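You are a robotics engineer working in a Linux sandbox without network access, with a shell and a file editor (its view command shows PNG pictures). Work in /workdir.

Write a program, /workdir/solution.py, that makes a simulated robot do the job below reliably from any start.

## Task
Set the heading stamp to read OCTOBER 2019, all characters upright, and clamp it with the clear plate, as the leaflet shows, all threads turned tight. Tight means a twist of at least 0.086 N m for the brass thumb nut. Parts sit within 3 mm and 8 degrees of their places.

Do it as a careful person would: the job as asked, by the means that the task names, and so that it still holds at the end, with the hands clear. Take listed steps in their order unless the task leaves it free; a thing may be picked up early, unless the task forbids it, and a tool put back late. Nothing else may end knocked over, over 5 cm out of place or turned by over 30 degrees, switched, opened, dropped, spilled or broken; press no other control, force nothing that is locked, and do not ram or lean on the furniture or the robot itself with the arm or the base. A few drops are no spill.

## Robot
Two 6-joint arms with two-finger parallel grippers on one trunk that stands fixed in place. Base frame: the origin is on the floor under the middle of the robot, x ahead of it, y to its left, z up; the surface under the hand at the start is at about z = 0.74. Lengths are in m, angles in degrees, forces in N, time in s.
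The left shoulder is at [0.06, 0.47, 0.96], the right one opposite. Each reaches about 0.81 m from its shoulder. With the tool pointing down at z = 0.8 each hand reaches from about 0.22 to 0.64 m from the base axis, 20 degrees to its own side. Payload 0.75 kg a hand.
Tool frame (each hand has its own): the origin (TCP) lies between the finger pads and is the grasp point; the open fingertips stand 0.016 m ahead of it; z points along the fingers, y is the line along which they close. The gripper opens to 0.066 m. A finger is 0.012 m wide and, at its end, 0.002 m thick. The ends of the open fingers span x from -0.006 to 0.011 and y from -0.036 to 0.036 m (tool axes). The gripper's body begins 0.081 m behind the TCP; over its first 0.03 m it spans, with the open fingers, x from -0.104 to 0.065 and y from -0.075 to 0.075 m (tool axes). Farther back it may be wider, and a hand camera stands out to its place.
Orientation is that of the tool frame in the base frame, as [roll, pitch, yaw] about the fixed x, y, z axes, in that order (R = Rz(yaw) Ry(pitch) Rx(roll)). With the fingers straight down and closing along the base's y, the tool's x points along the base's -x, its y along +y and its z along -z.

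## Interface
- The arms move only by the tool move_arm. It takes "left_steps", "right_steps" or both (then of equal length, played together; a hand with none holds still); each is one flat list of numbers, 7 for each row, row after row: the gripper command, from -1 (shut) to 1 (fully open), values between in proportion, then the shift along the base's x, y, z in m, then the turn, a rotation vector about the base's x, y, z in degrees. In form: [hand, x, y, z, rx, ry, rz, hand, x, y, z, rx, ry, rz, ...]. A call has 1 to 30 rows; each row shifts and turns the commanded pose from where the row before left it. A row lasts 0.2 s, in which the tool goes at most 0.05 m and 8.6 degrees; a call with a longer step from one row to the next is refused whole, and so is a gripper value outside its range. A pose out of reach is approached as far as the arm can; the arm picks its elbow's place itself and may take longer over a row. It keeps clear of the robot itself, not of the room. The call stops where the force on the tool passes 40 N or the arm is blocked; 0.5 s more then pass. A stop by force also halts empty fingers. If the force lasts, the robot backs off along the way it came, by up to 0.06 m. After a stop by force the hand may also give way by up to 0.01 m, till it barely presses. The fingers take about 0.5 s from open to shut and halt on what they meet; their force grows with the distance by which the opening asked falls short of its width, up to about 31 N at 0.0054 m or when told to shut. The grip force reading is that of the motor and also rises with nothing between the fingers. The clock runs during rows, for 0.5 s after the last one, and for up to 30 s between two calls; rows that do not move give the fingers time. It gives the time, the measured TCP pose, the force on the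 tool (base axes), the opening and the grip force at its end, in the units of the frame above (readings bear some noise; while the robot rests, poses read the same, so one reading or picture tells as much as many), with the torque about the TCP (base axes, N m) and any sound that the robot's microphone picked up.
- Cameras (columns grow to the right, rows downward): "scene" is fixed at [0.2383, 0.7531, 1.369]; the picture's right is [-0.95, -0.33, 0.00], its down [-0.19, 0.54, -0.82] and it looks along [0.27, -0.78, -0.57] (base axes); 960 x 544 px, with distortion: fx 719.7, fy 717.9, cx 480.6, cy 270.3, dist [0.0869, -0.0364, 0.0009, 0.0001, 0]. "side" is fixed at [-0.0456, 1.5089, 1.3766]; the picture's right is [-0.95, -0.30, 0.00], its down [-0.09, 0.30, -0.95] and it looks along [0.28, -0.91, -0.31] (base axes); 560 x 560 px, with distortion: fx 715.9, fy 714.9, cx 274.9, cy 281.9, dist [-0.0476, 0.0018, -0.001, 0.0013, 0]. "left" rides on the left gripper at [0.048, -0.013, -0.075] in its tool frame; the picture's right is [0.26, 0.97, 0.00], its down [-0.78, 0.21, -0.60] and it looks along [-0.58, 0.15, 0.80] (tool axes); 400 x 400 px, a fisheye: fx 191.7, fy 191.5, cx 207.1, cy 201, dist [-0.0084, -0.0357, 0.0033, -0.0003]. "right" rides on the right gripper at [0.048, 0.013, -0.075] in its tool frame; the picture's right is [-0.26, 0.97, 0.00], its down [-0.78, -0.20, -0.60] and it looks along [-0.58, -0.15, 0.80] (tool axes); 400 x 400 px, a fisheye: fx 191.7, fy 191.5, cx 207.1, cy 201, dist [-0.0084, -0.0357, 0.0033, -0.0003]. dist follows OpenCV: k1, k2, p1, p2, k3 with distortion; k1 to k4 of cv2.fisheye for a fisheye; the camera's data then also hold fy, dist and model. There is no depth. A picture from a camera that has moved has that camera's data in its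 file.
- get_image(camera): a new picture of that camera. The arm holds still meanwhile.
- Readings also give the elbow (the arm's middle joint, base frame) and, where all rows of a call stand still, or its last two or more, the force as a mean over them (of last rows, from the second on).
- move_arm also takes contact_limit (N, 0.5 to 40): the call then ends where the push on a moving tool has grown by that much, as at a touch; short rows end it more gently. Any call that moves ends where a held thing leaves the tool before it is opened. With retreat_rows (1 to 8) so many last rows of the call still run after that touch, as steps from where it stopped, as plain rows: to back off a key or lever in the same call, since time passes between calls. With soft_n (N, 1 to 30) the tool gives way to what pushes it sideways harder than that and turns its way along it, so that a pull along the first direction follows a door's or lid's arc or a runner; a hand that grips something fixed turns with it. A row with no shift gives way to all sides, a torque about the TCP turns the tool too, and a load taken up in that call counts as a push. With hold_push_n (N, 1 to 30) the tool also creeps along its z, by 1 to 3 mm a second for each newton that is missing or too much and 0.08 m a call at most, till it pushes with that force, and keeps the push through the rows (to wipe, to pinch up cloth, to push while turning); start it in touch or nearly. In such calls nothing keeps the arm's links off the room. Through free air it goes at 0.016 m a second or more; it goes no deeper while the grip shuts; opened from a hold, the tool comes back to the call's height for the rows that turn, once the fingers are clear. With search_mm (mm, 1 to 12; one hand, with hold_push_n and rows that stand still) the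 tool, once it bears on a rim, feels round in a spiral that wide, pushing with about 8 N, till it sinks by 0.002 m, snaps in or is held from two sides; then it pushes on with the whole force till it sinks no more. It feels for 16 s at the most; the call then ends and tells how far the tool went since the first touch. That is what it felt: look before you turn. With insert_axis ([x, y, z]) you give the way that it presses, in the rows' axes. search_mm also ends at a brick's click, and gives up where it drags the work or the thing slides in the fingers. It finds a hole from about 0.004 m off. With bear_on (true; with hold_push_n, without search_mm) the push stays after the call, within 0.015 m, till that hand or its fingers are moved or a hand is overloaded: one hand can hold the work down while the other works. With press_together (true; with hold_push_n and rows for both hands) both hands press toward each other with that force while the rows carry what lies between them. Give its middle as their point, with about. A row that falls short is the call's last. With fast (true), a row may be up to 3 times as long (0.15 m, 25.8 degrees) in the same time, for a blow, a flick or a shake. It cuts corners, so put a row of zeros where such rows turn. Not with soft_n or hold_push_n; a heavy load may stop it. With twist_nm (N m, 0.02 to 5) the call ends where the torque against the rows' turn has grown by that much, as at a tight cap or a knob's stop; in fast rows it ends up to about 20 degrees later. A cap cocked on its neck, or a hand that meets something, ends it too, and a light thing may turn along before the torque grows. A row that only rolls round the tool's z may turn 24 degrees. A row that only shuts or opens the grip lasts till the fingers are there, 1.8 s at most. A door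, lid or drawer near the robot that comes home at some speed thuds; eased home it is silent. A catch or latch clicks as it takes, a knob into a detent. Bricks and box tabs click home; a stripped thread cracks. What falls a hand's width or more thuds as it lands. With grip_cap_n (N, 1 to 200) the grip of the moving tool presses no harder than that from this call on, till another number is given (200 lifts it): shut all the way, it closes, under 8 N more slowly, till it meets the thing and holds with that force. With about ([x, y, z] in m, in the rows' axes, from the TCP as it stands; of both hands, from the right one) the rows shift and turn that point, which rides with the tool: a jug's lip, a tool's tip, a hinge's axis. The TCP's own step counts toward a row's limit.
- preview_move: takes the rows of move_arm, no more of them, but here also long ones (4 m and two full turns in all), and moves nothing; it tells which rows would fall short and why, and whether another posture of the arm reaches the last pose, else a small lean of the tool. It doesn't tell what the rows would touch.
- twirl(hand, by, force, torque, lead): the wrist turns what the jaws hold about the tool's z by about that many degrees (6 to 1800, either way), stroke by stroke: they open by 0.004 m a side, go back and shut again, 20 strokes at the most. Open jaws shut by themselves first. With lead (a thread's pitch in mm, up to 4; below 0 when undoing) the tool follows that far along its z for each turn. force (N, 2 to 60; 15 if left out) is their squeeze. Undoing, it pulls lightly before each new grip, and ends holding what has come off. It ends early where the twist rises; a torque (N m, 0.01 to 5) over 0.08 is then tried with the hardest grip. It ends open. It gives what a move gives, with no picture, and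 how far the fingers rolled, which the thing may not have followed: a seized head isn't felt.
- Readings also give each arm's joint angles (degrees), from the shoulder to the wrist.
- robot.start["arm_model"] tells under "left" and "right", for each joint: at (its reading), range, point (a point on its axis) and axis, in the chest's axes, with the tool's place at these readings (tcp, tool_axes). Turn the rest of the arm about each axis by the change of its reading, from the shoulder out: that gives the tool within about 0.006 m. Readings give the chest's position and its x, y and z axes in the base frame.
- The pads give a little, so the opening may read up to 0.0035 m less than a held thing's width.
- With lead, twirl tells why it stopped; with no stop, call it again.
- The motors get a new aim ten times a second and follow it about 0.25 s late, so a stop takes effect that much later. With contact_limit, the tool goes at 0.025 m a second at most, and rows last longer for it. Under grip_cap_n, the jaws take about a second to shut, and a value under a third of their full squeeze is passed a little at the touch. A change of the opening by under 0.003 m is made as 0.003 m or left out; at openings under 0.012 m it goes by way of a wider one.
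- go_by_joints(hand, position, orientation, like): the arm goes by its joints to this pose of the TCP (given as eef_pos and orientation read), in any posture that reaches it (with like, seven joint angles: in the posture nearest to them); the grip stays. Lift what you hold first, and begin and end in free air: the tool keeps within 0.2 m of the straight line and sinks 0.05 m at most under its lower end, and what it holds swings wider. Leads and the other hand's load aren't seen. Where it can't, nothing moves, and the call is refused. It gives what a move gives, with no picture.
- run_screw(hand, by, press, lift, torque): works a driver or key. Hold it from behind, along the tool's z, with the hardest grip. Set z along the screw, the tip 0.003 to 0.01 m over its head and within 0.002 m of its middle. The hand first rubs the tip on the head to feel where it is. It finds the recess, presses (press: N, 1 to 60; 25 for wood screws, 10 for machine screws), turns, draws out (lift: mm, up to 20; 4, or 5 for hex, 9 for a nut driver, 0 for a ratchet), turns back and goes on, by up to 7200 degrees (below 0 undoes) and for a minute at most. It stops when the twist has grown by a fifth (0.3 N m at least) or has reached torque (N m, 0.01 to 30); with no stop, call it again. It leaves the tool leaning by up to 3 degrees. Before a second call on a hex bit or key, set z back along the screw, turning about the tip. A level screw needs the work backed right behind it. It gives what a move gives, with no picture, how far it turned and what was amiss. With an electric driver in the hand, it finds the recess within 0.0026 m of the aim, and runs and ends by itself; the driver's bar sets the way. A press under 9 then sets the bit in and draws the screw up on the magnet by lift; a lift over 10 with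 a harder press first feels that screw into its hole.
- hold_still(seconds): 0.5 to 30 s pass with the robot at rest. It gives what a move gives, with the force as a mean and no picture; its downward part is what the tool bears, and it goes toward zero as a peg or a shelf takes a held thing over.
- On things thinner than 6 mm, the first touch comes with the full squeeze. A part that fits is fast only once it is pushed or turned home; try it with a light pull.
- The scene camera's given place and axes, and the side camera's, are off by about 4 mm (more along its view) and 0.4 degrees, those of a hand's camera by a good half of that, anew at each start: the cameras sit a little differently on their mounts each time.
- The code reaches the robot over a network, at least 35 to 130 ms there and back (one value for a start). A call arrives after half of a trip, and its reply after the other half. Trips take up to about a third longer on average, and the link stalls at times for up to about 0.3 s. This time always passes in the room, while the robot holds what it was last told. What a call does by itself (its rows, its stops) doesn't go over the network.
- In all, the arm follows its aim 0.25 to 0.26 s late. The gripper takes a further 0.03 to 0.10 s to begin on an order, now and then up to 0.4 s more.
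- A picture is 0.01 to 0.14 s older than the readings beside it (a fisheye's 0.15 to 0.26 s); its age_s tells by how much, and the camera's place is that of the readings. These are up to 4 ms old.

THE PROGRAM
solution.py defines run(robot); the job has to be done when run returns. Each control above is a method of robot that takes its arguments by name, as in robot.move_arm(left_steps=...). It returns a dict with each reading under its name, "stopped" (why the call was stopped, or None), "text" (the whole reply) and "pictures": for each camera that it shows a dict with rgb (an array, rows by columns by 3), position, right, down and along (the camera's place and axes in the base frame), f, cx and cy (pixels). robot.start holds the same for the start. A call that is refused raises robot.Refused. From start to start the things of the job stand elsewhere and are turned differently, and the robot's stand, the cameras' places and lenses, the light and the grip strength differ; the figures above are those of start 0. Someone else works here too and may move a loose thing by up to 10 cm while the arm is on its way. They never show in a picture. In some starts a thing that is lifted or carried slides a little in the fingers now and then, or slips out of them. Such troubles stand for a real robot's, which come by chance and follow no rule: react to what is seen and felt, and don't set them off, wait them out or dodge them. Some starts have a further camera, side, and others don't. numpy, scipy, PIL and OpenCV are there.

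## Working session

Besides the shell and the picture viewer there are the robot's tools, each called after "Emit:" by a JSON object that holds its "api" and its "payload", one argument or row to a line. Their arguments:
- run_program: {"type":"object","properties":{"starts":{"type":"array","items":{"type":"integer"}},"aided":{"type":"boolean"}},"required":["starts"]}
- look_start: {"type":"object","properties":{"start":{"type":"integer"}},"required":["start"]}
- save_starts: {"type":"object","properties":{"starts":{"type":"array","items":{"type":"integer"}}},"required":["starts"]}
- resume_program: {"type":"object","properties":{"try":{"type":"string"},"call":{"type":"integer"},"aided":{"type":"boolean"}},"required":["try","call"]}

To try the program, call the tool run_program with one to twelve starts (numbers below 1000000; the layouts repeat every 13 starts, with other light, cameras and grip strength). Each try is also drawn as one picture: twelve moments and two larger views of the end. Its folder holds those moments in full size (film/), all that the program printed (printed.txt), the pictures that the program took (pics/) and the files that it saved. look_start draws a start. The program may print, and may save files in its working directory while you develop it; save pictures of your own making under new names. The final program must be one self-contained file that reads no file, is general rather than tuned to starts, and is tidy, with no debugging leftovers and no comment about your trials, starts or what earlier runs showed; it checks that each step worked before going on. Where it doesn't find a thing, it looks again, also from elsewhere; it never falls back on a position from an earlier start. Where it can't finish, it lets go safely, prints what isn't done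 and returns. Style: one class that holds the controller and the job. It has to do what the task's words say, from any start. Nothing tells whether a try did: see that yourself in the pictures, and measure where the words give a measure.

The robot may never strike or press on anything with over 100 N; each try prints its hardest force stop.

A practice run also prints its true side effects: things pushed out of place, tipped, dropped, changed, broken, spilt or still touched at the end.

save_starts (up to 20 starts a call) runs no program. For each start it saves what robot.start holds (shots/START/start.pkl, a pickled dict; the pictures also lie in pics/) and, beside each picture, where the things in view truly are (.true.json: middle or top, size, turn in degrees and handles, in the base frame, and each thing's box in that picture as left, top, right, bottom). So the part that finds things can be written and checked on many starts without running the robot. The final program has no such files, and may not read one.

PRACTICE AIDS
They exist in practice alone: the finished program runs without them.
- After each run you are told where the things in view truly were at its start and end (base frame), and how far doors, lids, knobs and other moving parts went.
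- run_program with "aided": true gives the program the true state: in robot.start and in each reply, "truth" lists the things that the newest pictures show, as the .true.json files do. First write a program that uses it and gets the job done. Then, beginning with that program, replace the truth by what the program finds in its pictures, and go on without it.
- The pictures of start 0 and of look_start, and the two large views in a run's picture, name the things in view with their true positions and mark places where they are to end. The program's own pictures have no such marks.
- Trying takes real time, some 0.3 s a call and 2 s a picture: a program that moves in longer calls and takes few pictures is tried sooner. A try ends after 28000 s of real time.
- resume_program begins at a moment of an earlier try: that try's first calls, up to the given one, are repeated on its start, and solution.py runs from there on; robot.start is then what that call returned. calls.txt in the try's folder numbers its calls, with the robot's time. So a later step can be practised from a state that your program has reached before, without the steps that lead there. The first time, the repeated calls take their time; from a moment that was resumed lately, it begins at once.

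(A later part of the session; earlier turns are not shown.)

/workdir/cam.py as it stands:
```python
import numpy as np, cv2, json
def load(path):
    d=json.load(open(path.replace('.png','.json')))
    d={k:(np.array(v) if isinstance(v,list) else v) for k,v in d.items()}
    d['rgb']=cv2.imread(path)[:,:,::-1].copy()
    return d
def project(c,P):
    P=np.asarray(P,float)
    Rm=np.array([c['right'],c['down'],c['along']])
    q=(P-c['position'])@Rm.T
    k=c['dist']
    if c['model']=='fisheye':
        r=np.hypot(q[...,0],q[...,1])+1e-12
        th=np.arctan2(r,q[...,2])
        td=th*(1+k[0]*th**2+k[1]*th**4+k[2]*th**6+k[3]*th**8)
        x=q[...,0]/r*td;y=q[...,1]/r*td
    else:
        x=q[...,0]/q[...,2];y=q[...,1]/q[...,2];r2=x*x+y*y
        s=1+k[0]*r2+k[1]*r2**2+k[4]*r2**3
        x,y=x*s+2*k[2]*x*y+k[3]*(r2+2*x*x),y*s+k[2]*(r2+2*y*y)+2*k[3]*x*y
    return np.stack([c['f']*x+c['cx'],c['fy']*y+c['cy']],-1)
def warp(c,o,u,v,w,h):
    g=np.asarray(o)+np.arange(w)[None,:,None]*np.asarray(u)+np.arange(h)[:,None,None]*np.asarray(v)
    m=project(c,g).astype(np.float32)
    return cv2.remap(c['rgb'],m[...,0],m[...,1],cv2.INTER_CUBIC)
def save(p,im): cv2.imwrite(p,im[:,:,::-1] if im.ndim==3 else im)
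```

View /workdir/view/a.png

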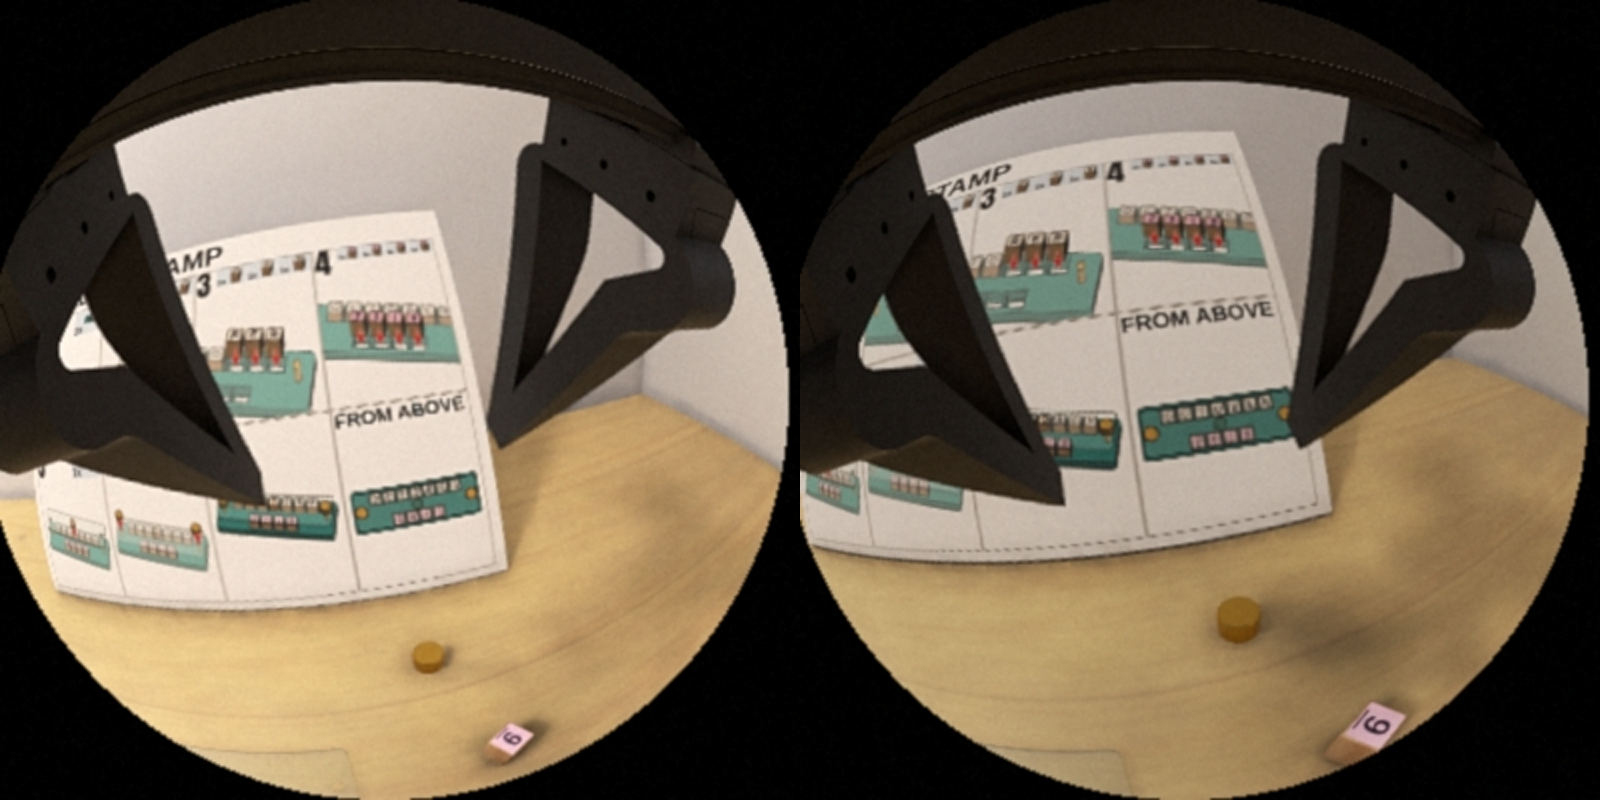

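View /workdir/view/b.png

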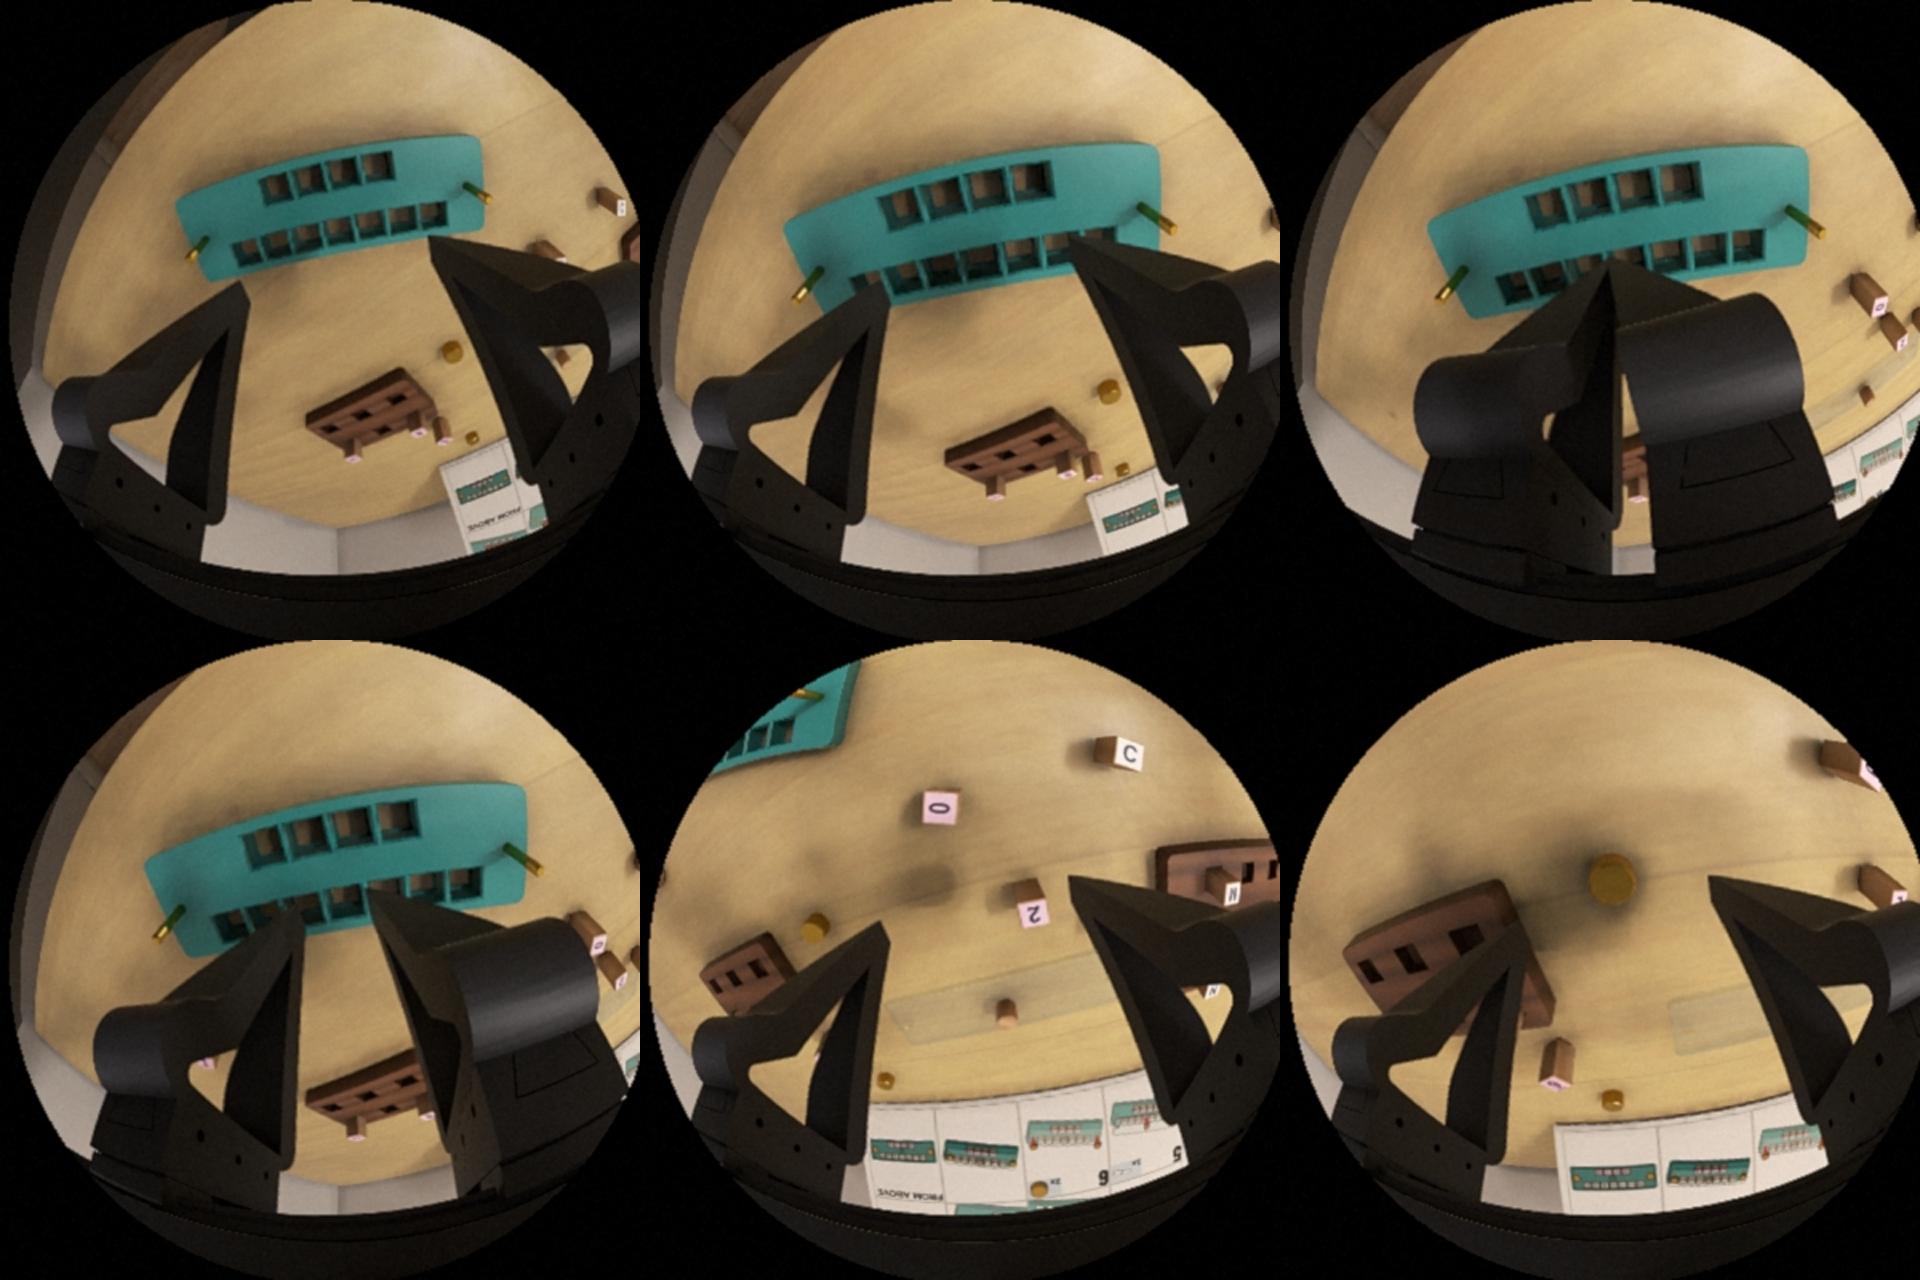

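```bash
cd /workdir; python3 -c "
from cam import *
out=[]
for s,pts in ((11,[(64,199),(250,28),(363,188),(247,360)]),(9,[(70,177),(275,20),(378,179),(236,349)])):
    im=cv2.imread(f'shots/{s}/pics/000_scene.png')
    H=cv2.getPerspectiveTransform(np.float32(pts),np.float32([(0,0),(1400,0),(1400,950),(0,950)]))
    out.append(cv2.warpPerspective(im,H,(1400,950),flags=cv2.INTER_CUBIC))
cv2.imwrite('view/a.png',out[1])
c=load('shots/0/pics/000_scene.png')
def ray(c,uv):
    K=np.array([[c['f'],0,c['cx']],[0,c['fy'],c['cy']],[0,0,1]])
    x=cv2.undistortPoints(np.float64([[uv]]),K,c['dist'])[0,0]
    return c['right']*x[0]+c['down']*x[1]+c['along']
def ray_z(c,uv,z):
    d=ray(c,uv); return c['position']+d*(z-c['position'][2])/d[2]
print(ray_z(c,(405,188),.74),ray_z(c,(264,320),.74))
for z in (.9,.95,.97,1.0): print(ray_z(c,(314,29),z),ray_z(c,(119,125),z))
print(ray_z(c,(740,139),.74),ray_z(c,(692,540),.74),ray_z(c,(378,97),.74),ray_z(c,(0,402),.74))
"
```

```text
[ 0.74739142 -0.30139529  0.74      ] [0.77495394 0.11247524 0.74      ]
[ 1.08942548 -0.62116369  0.9       ] [ 1.11832934 -0.07295897  0.9       ]
[ 0.99868715 -0.4746537   0.95      ] [1.02450958 0.01510702 0.95      ]
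[ 0.96239183 -0.41604971  0.97      ] [0.98698168 0.05033341 0.97      ]
[ 0.90794883 -0.32814371  1.        ] [0.93068982 0.10317301 1.        ]
[ 0.18548836 -0.71201189  0.74      ] [0.18476212 0.27202585 0.74      ] [ 0.98428148 -0.6837938   0.74      ] [0.97915531 0.34308576 0.74      ]
```

View /workdir/view/a.png

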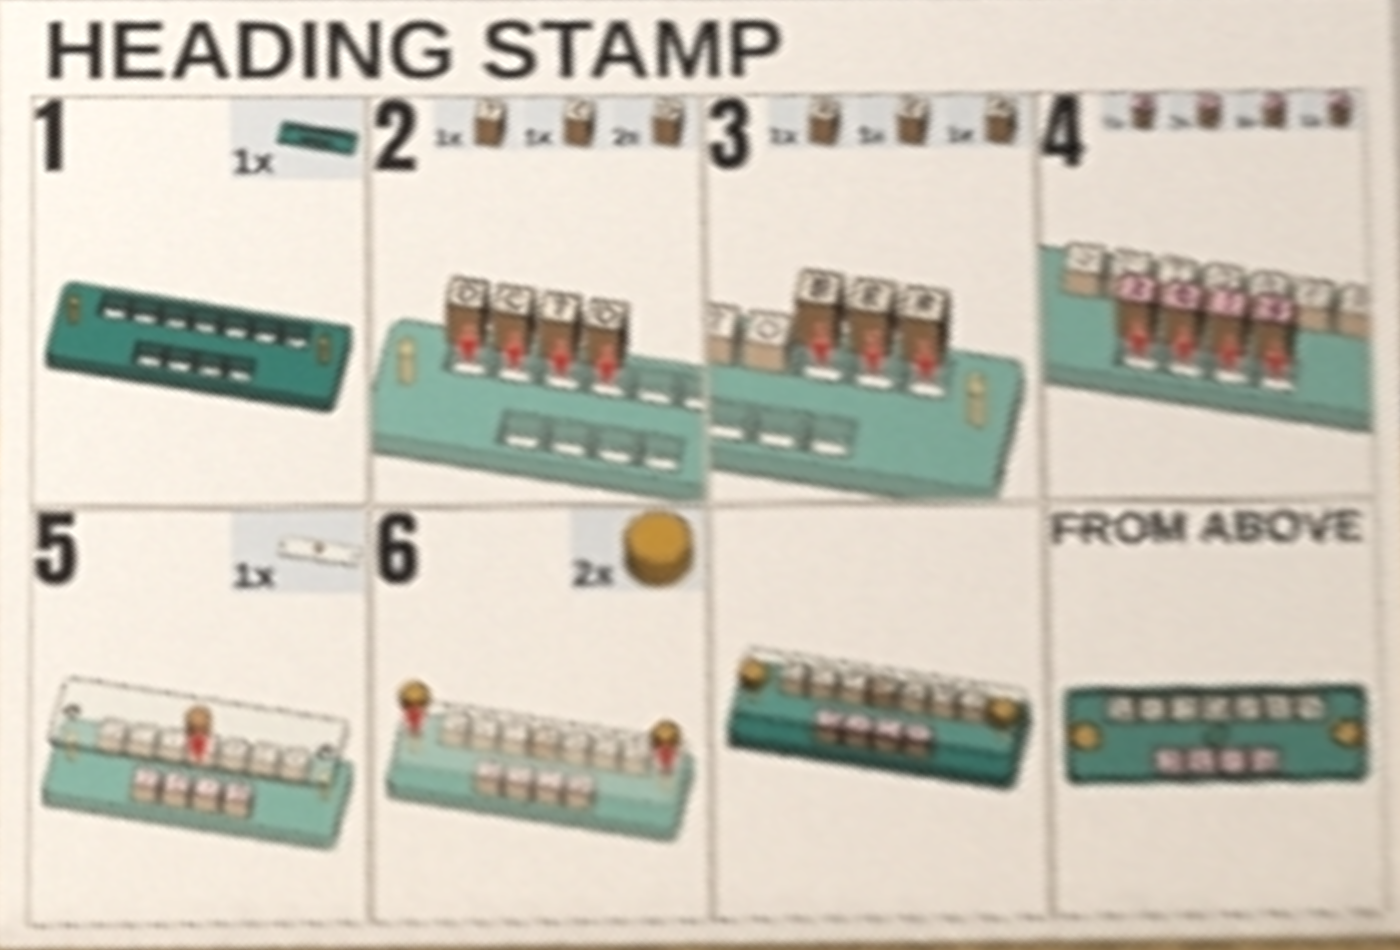

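```bash
cd /workdir; cat > kin.py <<'E'
import numpy as np
from scipy.spatial.transform import Rotation as Rot
def rx(a): c,s=np.cos(a),np.sin(a); return np.array([[1,0,0],[0,c,-s],[0,s,c]])
def ry(a): c,s=np.cos(a),np.sin(a); return np.array([[c,0,s],[0,1,0],[-s,0,c]])
def rz(a): c,s=np.cos(a),np.sin(a); return np.array([[c,-s,0],[s,c,0],[0,0,1]])
SH={'left':np.array([.06,.47,.96]),'right':np.array([.06,-.47,.96])}
L1=np.hypot(.3,.05955);A1=np.arctan2(.05955,.3);L2=.3;L3=.1997
TOOL=np.array([[0,0,1.],[0,1,0],[-1,0,0]])
def RR(o): return Rot.from_euler('xyz',o,degrees=True).as_matrix()
def chain(h,q):
    R=rz(q[0]);p=SH[h].copy();pts=[p];ax=[np.array([0,0,1.])]
    pts.append(p);ax.append(R[:,1]);R=R@ry(q[1]);p=p+R@[.05955,0,.3]
    pts.append(p);ax.append(R[:,1]);R=R@ry(q[2]);p=p+R@[L2,0,0]
    pts.append(p);ax.append(R[:,0]);R=R@rx(q[3])
    pts.append(p);ax.append(R[:,1]);R=R@ry(q[4])
    pts.append(p);ax.append(R[:,0]);R=R@rx(q[5])
    return p+R[:,0]*L3,R@TOOL,np.array(pts),np.array(ax)
def fk(h,q): return chain(h,q)[:2]
def jac(h,q):
    p,R,pts,ax=chain(h,q)
    return np.vstack([np.cross(ax,p-pts).T,ax.T])
def ik(h,p,R):
    w=np.asarray(p)-R[:,2]*L3-SH[h]
    q0=np.arctan2(w[1],w[0]);r=np.hypot(w[0],w[1]);d=np.hypot(r,w[2])
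    c=(L1*L1+d*d-L2*L2)/(2*L1*d)
    if abs(c)>1: return None
    e1=np.arctan2(w[2],r)+np.arccos(c)
    q1=np.pi/2-e1-A1
    e2=np.arctan2(w[2]-L1*np.sin(e1),r-L1*np.cos(e1))
    q2=-e2-q1
    M=(rz(q0)@ry(q1+q2)).T@R@TOOL.T
    q4=np.arccos(np.clip(M[0,0],-1,1));q3=np.arctan2(M[1,0],-M[2,0]);q5=np.arctan2(M[0,1],M[0,2])
    return np.array([q0,q1,q2,q3,q4,q5])
def down(yaw,pitch=0):
    return rz(np.radians(yaw))@ry(-np.radians(pitch))@np.diag([-1.,1,-1])
E
python3 - <<'E'
import pickle
from kin import *
for i in (0,1,9):
  s=pickle.load(open(f'shots/{i}/start.pkl','rb'))
  for h in SH:
    q=ik(h,s[h+'_eef_pos'],RR(s[h+'_orientation']))
    print(h,np.degrees(q).round(2),s['arm_model'][h]['at'],fk(h,q)[0].round(4),s[h+'_eef_pos'])
E
cat > body.py <<'E'
import pickle
def run(robot):
    st=robot.start
    cmd={h:(np.array(st[h+'_eef_pos']),RR(st[h+'_orientation'])) for h in SH}
    log=[];shots=[]
    last=[st]
    def go(tg,g=1,wait=0,tag=''):
        n=1
        for h,(p,R) in tg.items():
            d=np.array(p)-cmd[h][0]; w=Rot.from_matrix(R@cmd[h][1].T).as_rotvec(degrees=True)
            n=int(max(n,np.ceil(np.linalg.norm(d)/.04),np.ceil(np.linalg.norm(w)/8)))
        kw={}
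        for h,(p,R) in tg.items():
            d=np.array(p)-cmd[h][0]; w=Rot.from_matrix(R@cmd[h][1].T).as_rotvec(degrees=True)
            kw[h+'_steps']=[float(x) for x in [g,*(d/n),*(w/n)]*n+[g,0,0,0,0,0,0]*wait]
            cmd[h]=(np.array(p),R)
        r=robot.move_arm(**kw); last[0]=r
        log.append((tag,dict(cmd),{k:v for k,v in r.items() if k not in('pictures','text','truth')}))
        if r['stopped']: print(r['text'])
        return r
    def shot(h,tag=''):
        r=robot.get_image(camera=h); shots.append((tag,h,r['pictures'][h],log[-1][2]))
    rng=np.random.default_rng(0)
    for P in ([.33,.0,.88,0],[.45,.3,.88,0],[.55,.1,.88,40]):
        pos={'left':np.array([P[0],max(P[1],.2),P[2]]),'right':np.array([P[0],-P[1]-(.1 if P[1]==0 else 0),P[2]])}
        Rs={'left':down(-30,P[3]),'right':down(30,P[3])}
        go({h:(pos[h],Rs[h]) for h in SH},tag='base')
        for k in range(3): go({h:(pos[h],Rs[h]) for h in SH},tag='base')
        q0={h:ik(h,pos[h],Rs[h]) for h in SH}
        # triangle wave on all joints
        for a in list(np.arange(0,2.01,.2))+list(np.arange(1.8,-2.01,-.2))+list(np.arange(-1.8,.01,.2)):
            go({h:fk(h,q0[h]+np.radians(a)*np.array([1,1,-1,1,1,1])) for h in SH},tag='tri')
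        for k in range(30):
            go({h:fk(h,q0[h]+np.radians(rng.normal(0,1.,6))) for h in SH},tag='rnd',wait=k%2*3)
    go({'left':([.3,.35,1.0],down(0)),'right':([.4,-.2,.9],down(0))})
    c=np.array([.324,-.175,0])
    for yaw,pitch,off,z in [(-26,0,(0,0),.88),(-26,0,(.03,-.015),.84),(-26,0,(.03,-.015),.80),(20,0,(.02,0),.85),(64,0,(0,0),.85),(64,0,(.015,.03),.82),(110,0,(0,0),.85),(154,0,(0,0),.85),(154,0,(-.03,.015),.82),(64,0,(0,0),.85),(-26,0,(0,0),.85),(-70,0,(0,0),.85),(-110,0,(0,0),.85),(-26,0,(0,0),.85),(-26,-20,(0,0),.85),(64,-20,(0,0),.85),(64,20,(.05,.1),.85),(-26,0,(0,0),.95)]:
        go({'right':(c+[off[0],off[1],z],down(yaw,pitch))},wait=2); shot('right','frame')
    go({'right':([.5,-.1,.85],down(30,20))})
    for p,yaw,pitch in [((.61,-.063,.82),30,35),((.61,-.14,.80),0,25),((.63,-.14,.78),0,25),((.6,-.1,.82),60,30),((.55,-.063,.82),0,35)]:
        go({'right':(p,down(yaw,pitch))},wait=2); shot('right','plate')
    pickle.dump((log,shots),open('log.pkl','wb'))
E
cat kin.py body.py > solution.py
```

```text
left [-52.09  16.9  -18.42   0.1   92.45 -51.79] [52.07, 16.9, 0.0, 71.58, -0.05, 92.48, 51.75] [0.3311 0.1224 1.038 ] [0.3311, 0.1224, 1.038]
right [ 5.121e+01  1.238e+01 -8.090e+00  3.000e-02  8.663e+01  5.100e+01] [51.2, 12.41, 0.0, 81.86, 0.06, 86.69, 50.91] [ 0.3221 -0.1438  1.0181] [0.3221, -0.1438, 1.0181]
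left [-5.436e+01  2.830e+01 -3.576e+01  1.000e-02  9.832e+01 -5.406e+01] [54.35, 28.37, 0.0, 54.12, 0.06, 98.44, 54.03] [0.345  0.0725 1.0352] [0.345, 0.0725, 1.0352]
right [20.15 12.95 -6.41  0.27 84.22 19.92] [20.14, 12.97, 0.0, 83.56, 0.3, 84.26, 19.9] [ 0.4546 -0.3242  1.0052] [0.4546, -0.3242, 1.0052]
left [-61.39  23.65 -37.87  -0.   105.24 -61.18] [61.39, 23.65, 0.0, 52.12, 0.02, 105.23, 61.1] [0.2813 0.0643 1.0849] [0.2813, 0.0643, 1.0849]
right [ 3.326e+01  1.491e+01 -9.420e+00  2.000e-02  8.545e+01  3.305e+01] [33.24, 14.9, 0.0, 80.57, 0.07, 85.49, 33.0] [ 0.4196 -0.2341  1.0062] [0.4196, -0.2341, 1.0062]
```

Emit:
{"api": "run_program", "payload": {
  "starts": [0]
}}

```text
start 0: the program ran to its end; ended at 273 s after 273 calls; force stops 0; side effects: none; picture: runs/003_start0/film.png
truly, at the start (base frame, m): stamp frame middle [0.324, -0.175, 0.765], turned -116.0 degrees; letter o peg middle [0.549, 0.023, 0.756], turned -18.0 degrees; letter c peg middle [0.443, 0.036, 0.756], turned 69.0 degrees; letter t peg middle [0.538, 0.298, 0.756], turned -125.0 degrees; letter o peg middle [0.417, 0.164, 0.756], turned -120.0 degrees; letter b peg middle [0.38, 0.113, 0.756], turned -128.0 degrees; letter e peg middle [0.665, 0.231, 0.756], turned 143.0 degrees; letter r peg middle [0.681, 0.324, 0.756], turned -52.0 degrees; figure two peg middle [0.519, -0.029, 0.756], turned -91.0 degrees; figure zero peg middle [0.453, -0.058, 0.756], turned 158.0 degrees; figure one peg middle [0.372, -0.342, 0.756], turned 42.0 degrees; figure nine peg middle [0.61, -0.235, 0.756], turned 119.0 degrees; clear clamp plate middle [0.607, -0.063, 0.753], turned 92.0 degrees; brass thumb nut middle [0.5, -0.173, 0.747], turned -3.0 degrees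; brass thumb nut middle [0.691, -0.216, 0.747], turned 139.0 degrees; letter m peg middle [0.528, 0.103, 0.764], turned -90.0 degrees
truly, at the end (base frame, m): stamp frame middle [0.324, -0.175, 0.765], turned -116.0 degrees; letter o peg middle [0.549, 0.023, 0.756], turned -18.0 degrees; letter c peg middle [0.443, 0.036, 0.756], turned 69.0 degrees; letter t peg middle [0.538, 0.298, 0.756], turned -125.0 degrees; letter o peg middle [0.417, 0.164, 0.756], turned -120.0 degrees; letter b peg middle [0.38, 0.113, 0.756], turned -128.0 degrees; letter e peg middle [0.665, 0.231, 0.756], turned 143.0 degrees; letter r peg middle [0.681, 0.324, 0.756], turned -52.0 degrees; figure two peg middle [0.519, -0.029, 0.756], turned -91.0 degrees; figure zero peg middle [0.453, -0.058, 0.756], turned 158.0 degrees; figure one peg middle [0.372, -0.342, 0.756], turned 42.0 degrees; figure nine peg middle [0.61, -0.235, 0.756], turned 119.0 degrees; clear clamp plate middle [0.605, -0.062, 0.753], turned 91.0 degrees; brass thumb nut middle [0.5, -0.173, 0.747], turned -3.0 degrees; brass thumb nut middle [0.691, -0.216, 0.747], turned 139.0 degrees; letter m peg middle [0.528, 0.103, 0.764], turned -90.0 degrees
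```

```bash
cd /workdir; ls runs/003_start0; python3 -c "import matplotlib; print(matplotlib.__version__)"; python3 -c "import torch"; python3 -c "import sklearn"; fc-list | head -5; python3 - <<'E'
import pickle
from kin import *
from cam import *
np.set_printoptions(linewidth=200,suppress=True,precision=2)
log,shots=pickle.load(open('runs/003_start0/log.pkl','rb'))
h='right'
for tag,cmd,r in log[:75]:
    qc=ik(h,*cmd[h]);q=ik(h,r[h+'_eef_pos'],RR(r[h+'_orientation']))
    tau=jac(h,q).T@np.r_[r[h+'_wrist_force'],r[h+'_wrist_torque']]
    print(tag,np.degrees(qc-ik(h,*log[0][1][h])),np.degrees(qc-q),tau)
ims=[cv2.resize(s[2]['rgb'],None,fx=1.6,fy=1.6,interpolation=cv2.INTER_CUBIC) for s in [shots[i] for i in (2,5,18,19,20,21)]]
save('view/b.png',np.vstack([np.hstack(ims[:3]),np.hstack(ims[3:])]))
E
```

```text
calls.txt
film
film.png
log.pkl
pics
printed.txt
solution.py
base [0. 0. 0. 0. 0. 0.] [ 0.28  0.68  0.25 -0.36 -0.67  0.23] [-0.13 -1.66 -1.41 -0.23 -0.12 -0.03]
base [0. 0. 0. 0. 0. 0.] [ 0.3   0.69  0.15 -0.41 -0.45  0.37] [-0.11 -2.39 -1.75 -0.14  0.01 -0.04]
base [0. 0. 0. 0. 0. 0.] [ 0.29  0.63  0.18 -0.31 -0.47  0.32] [-0.25 -1.99 -1.6  -0.2  -0.08 -0.02]
base [0. 0. 0. 0. 0. 0.] [ 0.3   0.57  0.24 -0.36 -0.56  0.34] [-0.03 -1.89 -1.28 -0.09  0.1   0.  ]
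tri [ 0.  0. -0. -0.  0.  0.] [ 0.29  0.58  0.18 -0.36 -0.51  0.34] [ 0.71 -1.74 -1.49  0.19 -0.12 -0.03]
tri [ 0.2  0.2 -0.2  0.2  0.2  0.2] [ 0.18  0.82 -0.13 -0.21 -0.11  0.55] [-0.18 -1.82 -1.66 -0.17 -0.17  0.  ]
tri [ 0.4  0.4 -0.4  0.4  0.4  0.4] [ 0.41  0.84 -0.32 -0.34  0.07  0.51] [-0.01 -1.22 -0.06 -0.17  0.46 -0.07]
tri [ 0.6  0.6 -0.6  0.6  0.6  0.6] [ 0.4   0.87 -0.56 -0.38  0.25  0.59] [-0.33 -0.49  1.03 -0.3   0.78 -0.06]
tri [ 0.8  0.8 -0.8  0.8  0.8  0.8] [ 0.33  0.65 -0.76 -0.45  0.32  0.64] [ 0.13  0.65  3.48 -0.11  2.03 -0.03]
tri [ 1.  1. -1.  1.  1.  1.] [ 0.38  0.86 -0.93 -0.34  0.31  0.72] [-0.07  0.48  3.64 -0.18  2.21 -0.07]
tri [ 1.2  1.2 -1.2  1.2  1.2  1.2] [ 0.22  0.95 -1.11 -0.09  0.47  0.54] [-0.37  0.54  3.13 -0.29  1.83 -0.02]
tri [ 1.4  1.4 -1.4  1.4  1.4  1.4] [ 0.46  0.64 -0.92 -0.67  0.24  0.48] [ 0.07  0.66  3.38  0.01  2.04 -0.01]
tri [ 1.6  1.6 -1.6  1.6  1.6  1.6] [ 0.46  0.78 -0.92 -0.37  0.06  0.44] [-0.24  0.97  4.13 -0.27  2.38 -0.05]
tri [ 1.8  1.8 -1.8  1.8  1.8  1.8] [ 0.31  0.79 -1.04 -0.22  0.28  0.41] [ 0.16  0.67  3.84 -0.12  2.45 -0.07]
tri [ 2.  2. -2.  2.  2.  2.] [ 0.47  0.9  -1.16 -0.42  0.44  0.52] [ 0.38  1.02  4.08 -0.01  2.42 -0.02]
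tri [ 1.8  1.8 -1.8  1.8  1.8  1.8] [ 0.26  0.65 -0.89 -0.61  0.23  0.41] [ 0.21  1.4   3.95 -0.11  2.03 -0.05]
tri [ 1.6  1.6 -1.6  1.6  1.6  1.6] [ 0.06  0.39 -0.6  -0.72 -0.06  0.16] [0.6  0.7  2.71 0.32 1.59 0.04]
tri [ 1.4  1.4 -1.4  1.4  1.4  1.4] [ 0.03  0.25 -0.53 -0.53  0.08  0.1 ] [ 0.02 -0.39 -0.96  0.1  -0.33  0.01]
tri [ 1.2  1.2 -1.2  1.2  1.2  1.2] [ 0.09  0.05 -0.35 -0.72 -0.1  -0.04] [-0.12 -0.86 -1.62  0.15 -0.55  0.06]
tri [ 1.  1. -1.  1.  1.  1.] [-0.01 -0.16 -0.14 -0.47 -0.17  0.18] [-0.07 -0.79 -2.2   0.13 -1.01  0.06]
tri [ 0.8  0.8 -0.8  0.8  0.8  0.8] [ 0.09 -0.33 -0.13 -0.68  0.01  0.18] [-0.1  -0.17 -3.3   0.07 -2.14  0.04]
tri [ 0.6  0.6 -0.6  0.6  0.6  0.6] [ 0.16 -0.54 -0.14 -0.86 -0.21  0.35] [-0.   -0.84 -4.29  0.14 -2.53  0.06]
tri [ 0.4  0.4 -0.4  0.4  0.4  0.4] [ 0.09 -0.73 -0.35 -0.82  0.21  0.7 ] [-0.37 -0.11 -4.42 -0.02 -2.93  0.02]
tri [ 0.2  0.2 -0.2  0.2  0.2  0.2] [ 0.23 -0.81 -0.34 -0.82  0.23  0.76] [-0.2  -0.28 -4.52  0.07 -2.95  0.05]
tri [ 0.  0. -0. -0.  0.  0.] [ 0.15 -0.92 -0.18 -0.98  0.07  0.66] [-0.02  0.68 -3.18  0.11 -2.56  0.02]
tri [-0.2 -0.2  0.2 -0.2 -0.2 -0.2] [ 0.07 -0.82 -0.25 -0.74 -0.    0.4 ] [-0.01  0.06 -4.33  0.16 -2.91  0.07]
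tri [-0.4 -0.4  0.4 -0.4 -0.4 -0.4] [ 0.1  -1.01 -0.08 -0.79 -0.14  0.27] [ 0.05  0.47 -3.61  0.16 -2.62  0.04]
tri [-0.6 -0.6  0.6 -0.6 -0.6 -0.6] [ 0.11 -1.    0.02 -0.9  -0.27  0.34] [-0.16  0.31 -4.33  0.08 -3.02  0.06]
tri [-0.8 -0.8  0.8 -0.8 -0.8 -0.8] [ 0.05 -0.96  0.05 -0.76 -0.34  0.63] [ 0.04  0.05 -4.43  0.18 -2.99  0.1 ]
tri [-1. -1.  1. -1. -1. -1.] [ 0.12 -0.97 -0.01 -0.78 -0.31  0.52] [-0.12  0.05 -4.34  0.05 -3.02  0.05]
tri [-1.2 -1.2  1.2 -1.2 -1.2 -1.2] [ 0.07 -1.02  0.16 -0.69 -0.53  0.45] [ 0.19 -0.59 -4.87  0.21 -3.03  0.09]
tri [-1.4 -1.4  1.4 -1.4 -1.4 -1.4] [ 0.09 -1.11  0.24 -0.7  -0.57  0.39] [ 0.05  0.4  -3.66  0.12 -2.6   0.04]
tri [-1.6 -1.6  1.6 -1.6 -1.6 -1.6] [-0.12 -0.83 -0.14 -0.4  -0.09  0.16] [ 0.3  -0.14 -4.64  0.18 -3.02  0.02]
tri [-1.8 -1.8  1.8 -1.8 -1.8 -1.8] [ 0.05 -0.92  0.07 -0.67 -0.28  0.16] [ 0.1   0.26 -4.54  0.11 -3.29  0.05]
tri [-2. -2.  2. -2. -2. -2.] [-0.03 -0.98  0.04 -0.69 -0.24  0.39] [ 0.21 -0.1  -4.4   0.13 -2.86  0.  ]
tri [-1.8 -1.8  1.8 -1.8 -1.8 -1.8] [ 0.17 -0.71 -0.26 -0.49  0.    0.59] [-0.01 -0.06 -4.71  0.09 -3.09  0.03]
tri [-1.6 -1.6  1.6 -1.6 -1.6 -1.6] [ 0.36 -0.49 -0.47 -0.29  0.19  0.78] [-0.14  1.05 -0.31 -0.1  -0.81 -0.02]
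tri [-1.4 -1.4  1.4 -1.4 -1.4 -1.4] [ 0.49 -0.29 -0.63 -0.35  0.    0.63] [ 0.12  1.89  2.37 -0.07  0.66 -0.06]
tri [-1.2 -1.2  1.2 -1.2 -1.2 -1.2] [ 0.2  -0.06 -0.86 -0.11  0.29  0.32] [-0.02  1.34  1.44 -0.14  0.41 -0.07]
tri [-1. -1.  1. -1. -1. -1.] [ 0.38  0.16 -1.05 -0.5   0.46  0.57] [ 0.1   1.63  2.01 -0.09  0.76 -0.05]
tri [-0.8 -0.8  0.8 -0.8 -0.8 -0.8] [ 0.44  0.35 -1.11 -0.45  0.47  0.78] [ 0.28  1.64  3.44 -0.03  1.6  -0.06]
tri [-0.6 -0.6  0.6 -0.6 -0.6 -0.6] [ 0.41  0.52 -1.27 -0.35  0.71  0.8 ] [ 0.04  0.47  1.18 -0.1   0.67 -0.04]
tri [-0.4 -0.4  0.4 -0.4 -0.4 -0.4] [ 0.58  0.74 -1.07 -0.68  0.36  0.9 ] [ 0.03  1.11  4.47 -0.13  2.51 -0.07]
tri [-0.2 -0.2  0.2 -0.2 -0.2 -0.2] [ 0.5   0.69 -0.93 -0.5   0.16  0.93] [-0.13  1.28  4.35 -0.22  2.35 -0.09]
tri [ 0.  0. -0. -0.  0.  0.] [ 0.37  0.81 -1.02 -0.3   0.33  0.69] [-0.1   0.99  4.07 -0.16  2.43 -0.07]
rnd [ 1.3   0.95 -0.7  -1.27 -0.62  0.04] [ 0.3   0.67 -0.95 -0.72 -0.2   0.6 ] [-0.44  0.85  4.16 -0.02  2.84  0.06]
rnd [ 0.41  1.04 -0.13  1.37 -0.67  0.35] [ 0.    0.54 -0.3  -0.5  -0.12  0.62] [ 0.51 -0.59  1.6   0.07  1.23 -0.05]
rnd [-1.01 -0.21 -0.16  0.54  0.21  0.36] [ 0.02 -0.7  -0.35 -0.47  0.32  0.3 ] [ 0.3   0.33 -3.23  0.23 -2.69  0.01]
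rnd [ 1.35  0.78  0.26 -0.31  1.46  1.96] [ 0.11  0.37 -0.5  -0.61  0.44  0.46] [ 0.24 -0.7  -1.45  0.16 -0.94  0.04]
rnd [-1.29  0.4   0.43  0.7  -1.18 -0.66] [ 0.08 -0.09 -0.24 -0.22 -0.44  0.09] [ 0.05  0.16  1.05 -0.08  0.87 -0.02]
rnd [ 1.58  1.32  0.63 -2.2   0.05  0.68] [ 0.1   0.52 -0.05 -0.55  0.22  0.41] [ 0.08 -1.2   0.01  0.11  0.28 -0.  ]
rnd [ 0.05  2.    0.19 -0.63 -0.38 -1.09] [ 0.15  0.73 -0.6  -0.55  0.03  0.29] [-0.43 -0.03  1.74 -0.25  1.43 -0.03]
rnd [-0.29  1.57 -0.43 -0.74  0.25  1.03] [-0.03  0.24 -0.63 -0.65 -0.01  0.86] [0.14 1.04 3.25 0.19 1.7  0.02]
rnd [-0.16 -1.07  0.87 -1.28 -0.71  0.62] [ 0.09 -1.03  0.18 -0.68 -0.31  0.42] [-0.27 -0.06 -4.37 -0.   -2.9   0.04]
rnd [ 0.69 -0.76  1.42  0.73  0.84  1.16] [ 0.2  -0.59 -0.03 -0.1   0.27  0.41] [-0.05  0.2  -3.32 -0.13 -2.66 -0.06]
rnd [-1.42  0.26 -0.57 -1.03 -1.04  0.27] [ 0.21  0.44 -0.9  -0.87 -0.3   0.53] [-0.35  0.44  3.13  0.    2.31  0.07]
rnd [-2.37  1.23  0.34  0.42  0.37  0.38] [ 0.09  0.73 -0.11 -0.5   0.17  0.52] [ 0.2  -1.84 -1.42 -0.03 -0.42 -0.02]
rnd [-0.29  0.08 -0.85 -0.51 -0.01 -1.49] [ 0.24 -0.42 -0.89 -0.84 -0.21  0.38] [0.22 2.59 2.36 0.18 0.56 0.05]
rnd [-0.53 -0.24  1.82 -0.05  0.09 -1.49] [ 0.02 -0.69 -0.17 -0.37 -0.05  0.51] [-0.16  0.2  -4.08 -0.07 -2.88  0.01]
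rnd [ 0.61 -0.15 -1.47  1.03 -1.93 -0.24] [ 0.14 -0.59 -0.96 -0.21 -0.33  0.33] [ 0.31  2.63  1.89 -0.02  0.46 -0.09]
rnd [-0.48  1.39  0.35 -0.47 -1.94 -1.31] [ 0.06  0.83 -0.39 -0.59  0.16  0.28] [-0.28 -2.37 -2.02  0.   -0.24  0.04]
rnd [-0.47  0.59 -0.66 -0.61 -1.61  0.73] [ 0.13  0.02 -1.08 -0.76  0.32  0.7 ] [ 0.35  2.23  3.52  0.14  1.35 -0.01]
rnd [ 0.14  2.31 -0.79  0.58 -0.2   0.57] [ 0.26  0.91 -1.12 -0.37  0.6   0.4 ] [-0.36  0.37  2.34 -0.25  1.37 -0.03]
rnd [-0.65  0.68 -0.5   1.36  1.   -0.15] [-0.06 -0.77 -0.75 -0.28  0.08  0.12] [ 0.07  1.53 -1.15 -0.06 -1.36 -0.02]
rnd [-1.26 -1.18 -1.77 -0.96 -3.11 -1.14] [ 0.12 -0.92 -0.88 -0.58  0.03  0.51] [ 0.07  2.32  0.04  0.15 -0.72  0.04]
rnd [-0.38  2.55 -0.32 -1.22  0.2  -0.04] [ 0.23  0.86 -0.33 -0.38  0.38  0.53] [-0.47 -1.64 -1.13 -0.08 -0.32  0.03]
rnd [-0.83  2.35 -0.7  -0.45 -1.07 -0.35] [ 0.06  0.57 -0.72 -0.55  0.    0.39] [ 0.19 -0.66  0.24 -0.02  0.68 -0.04]
rnd [ 2.76  1.04 -0.78 -1.34 -0.98 -0.02] [ 0.16 -0.67 -0.85 -0.81  0.38  0.65] [ 0.    1.02 -2.24  0.13 -1.85  0.05]
rnd [-0.22 -0.53 -2.94  0.12 -1.07 -1.  ] [ 0.12 -0.85 -1.09 -0.37  0.2  -0.03] [ 0.23  2.96  1.43 -0.03 -0.25 -0.05]
rnd [-0.96  0.56 -0.29  0.3  -1.26  0.83] [ 0.07  0.23 -0.13 -0.55  0.13  0.73] [ 0.13 -1.09 -2.56 -0.04 -1.51 -0.08]
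rnd [-0.15 -0.63  0.06  0.41 -0.26 -0.46] [ 0.27 -0.89 -0.03 -0.53  0.13  0.15] [-0.55  0.19 -4.14 -0.13 -3.12  0.05]
rnd [-0.92  0.68  0.35 -0.56 -1.1   0.3 ] [-0.03  0.36 -0.34 -0.77  0.21  0.69] [ 0.25 -1.64 -2.89  0.21 -1.19  0.03]
rnd [ 0.29 -1.51  0.64 -0.23  0.36 -0.34] [ 0.25 -0.74 -0.33 -0.62  0.5   0.48] [-0.15  0.29 -4.47 -0.14 -3.51 -0.  ]
rnd [ 1.46  0.28 -0.25 -1.43 -0.19 -0.02] [ 0.36  0.8  -1.12 -0.77  0.02  0.6 ] [0.19 0.98 3.96 0.26 2.62 0.04]
rnd [ 1.47 -0.05 -0.37  0.22  0.84  0.99] [ 0.29  0.36 -0.77 -0.53  0.05  0.62] [ 0.27  1.22  3.88 -0.02  2.06 -0.01]Traceback (most recent call last):
  File "<string>", line 1, in <module>
    import matplotlib; print(matplotlib.__version__)
    ^^^^^^^^^^^^^^^^^
ModuleNotFoundError: No module named 'matplotlib'
Traceback (most recent call last):
  File "<string>", line 1, in <module>
    import torch
ModuleNotFoundError: No module named 'torch'
Traceback (most recent call last):
  File "<string>", line 1, in <module>
    import sklearn
ModuleNotFoundError: No module named 'sklearn'
bash: fc-list: command not found
```

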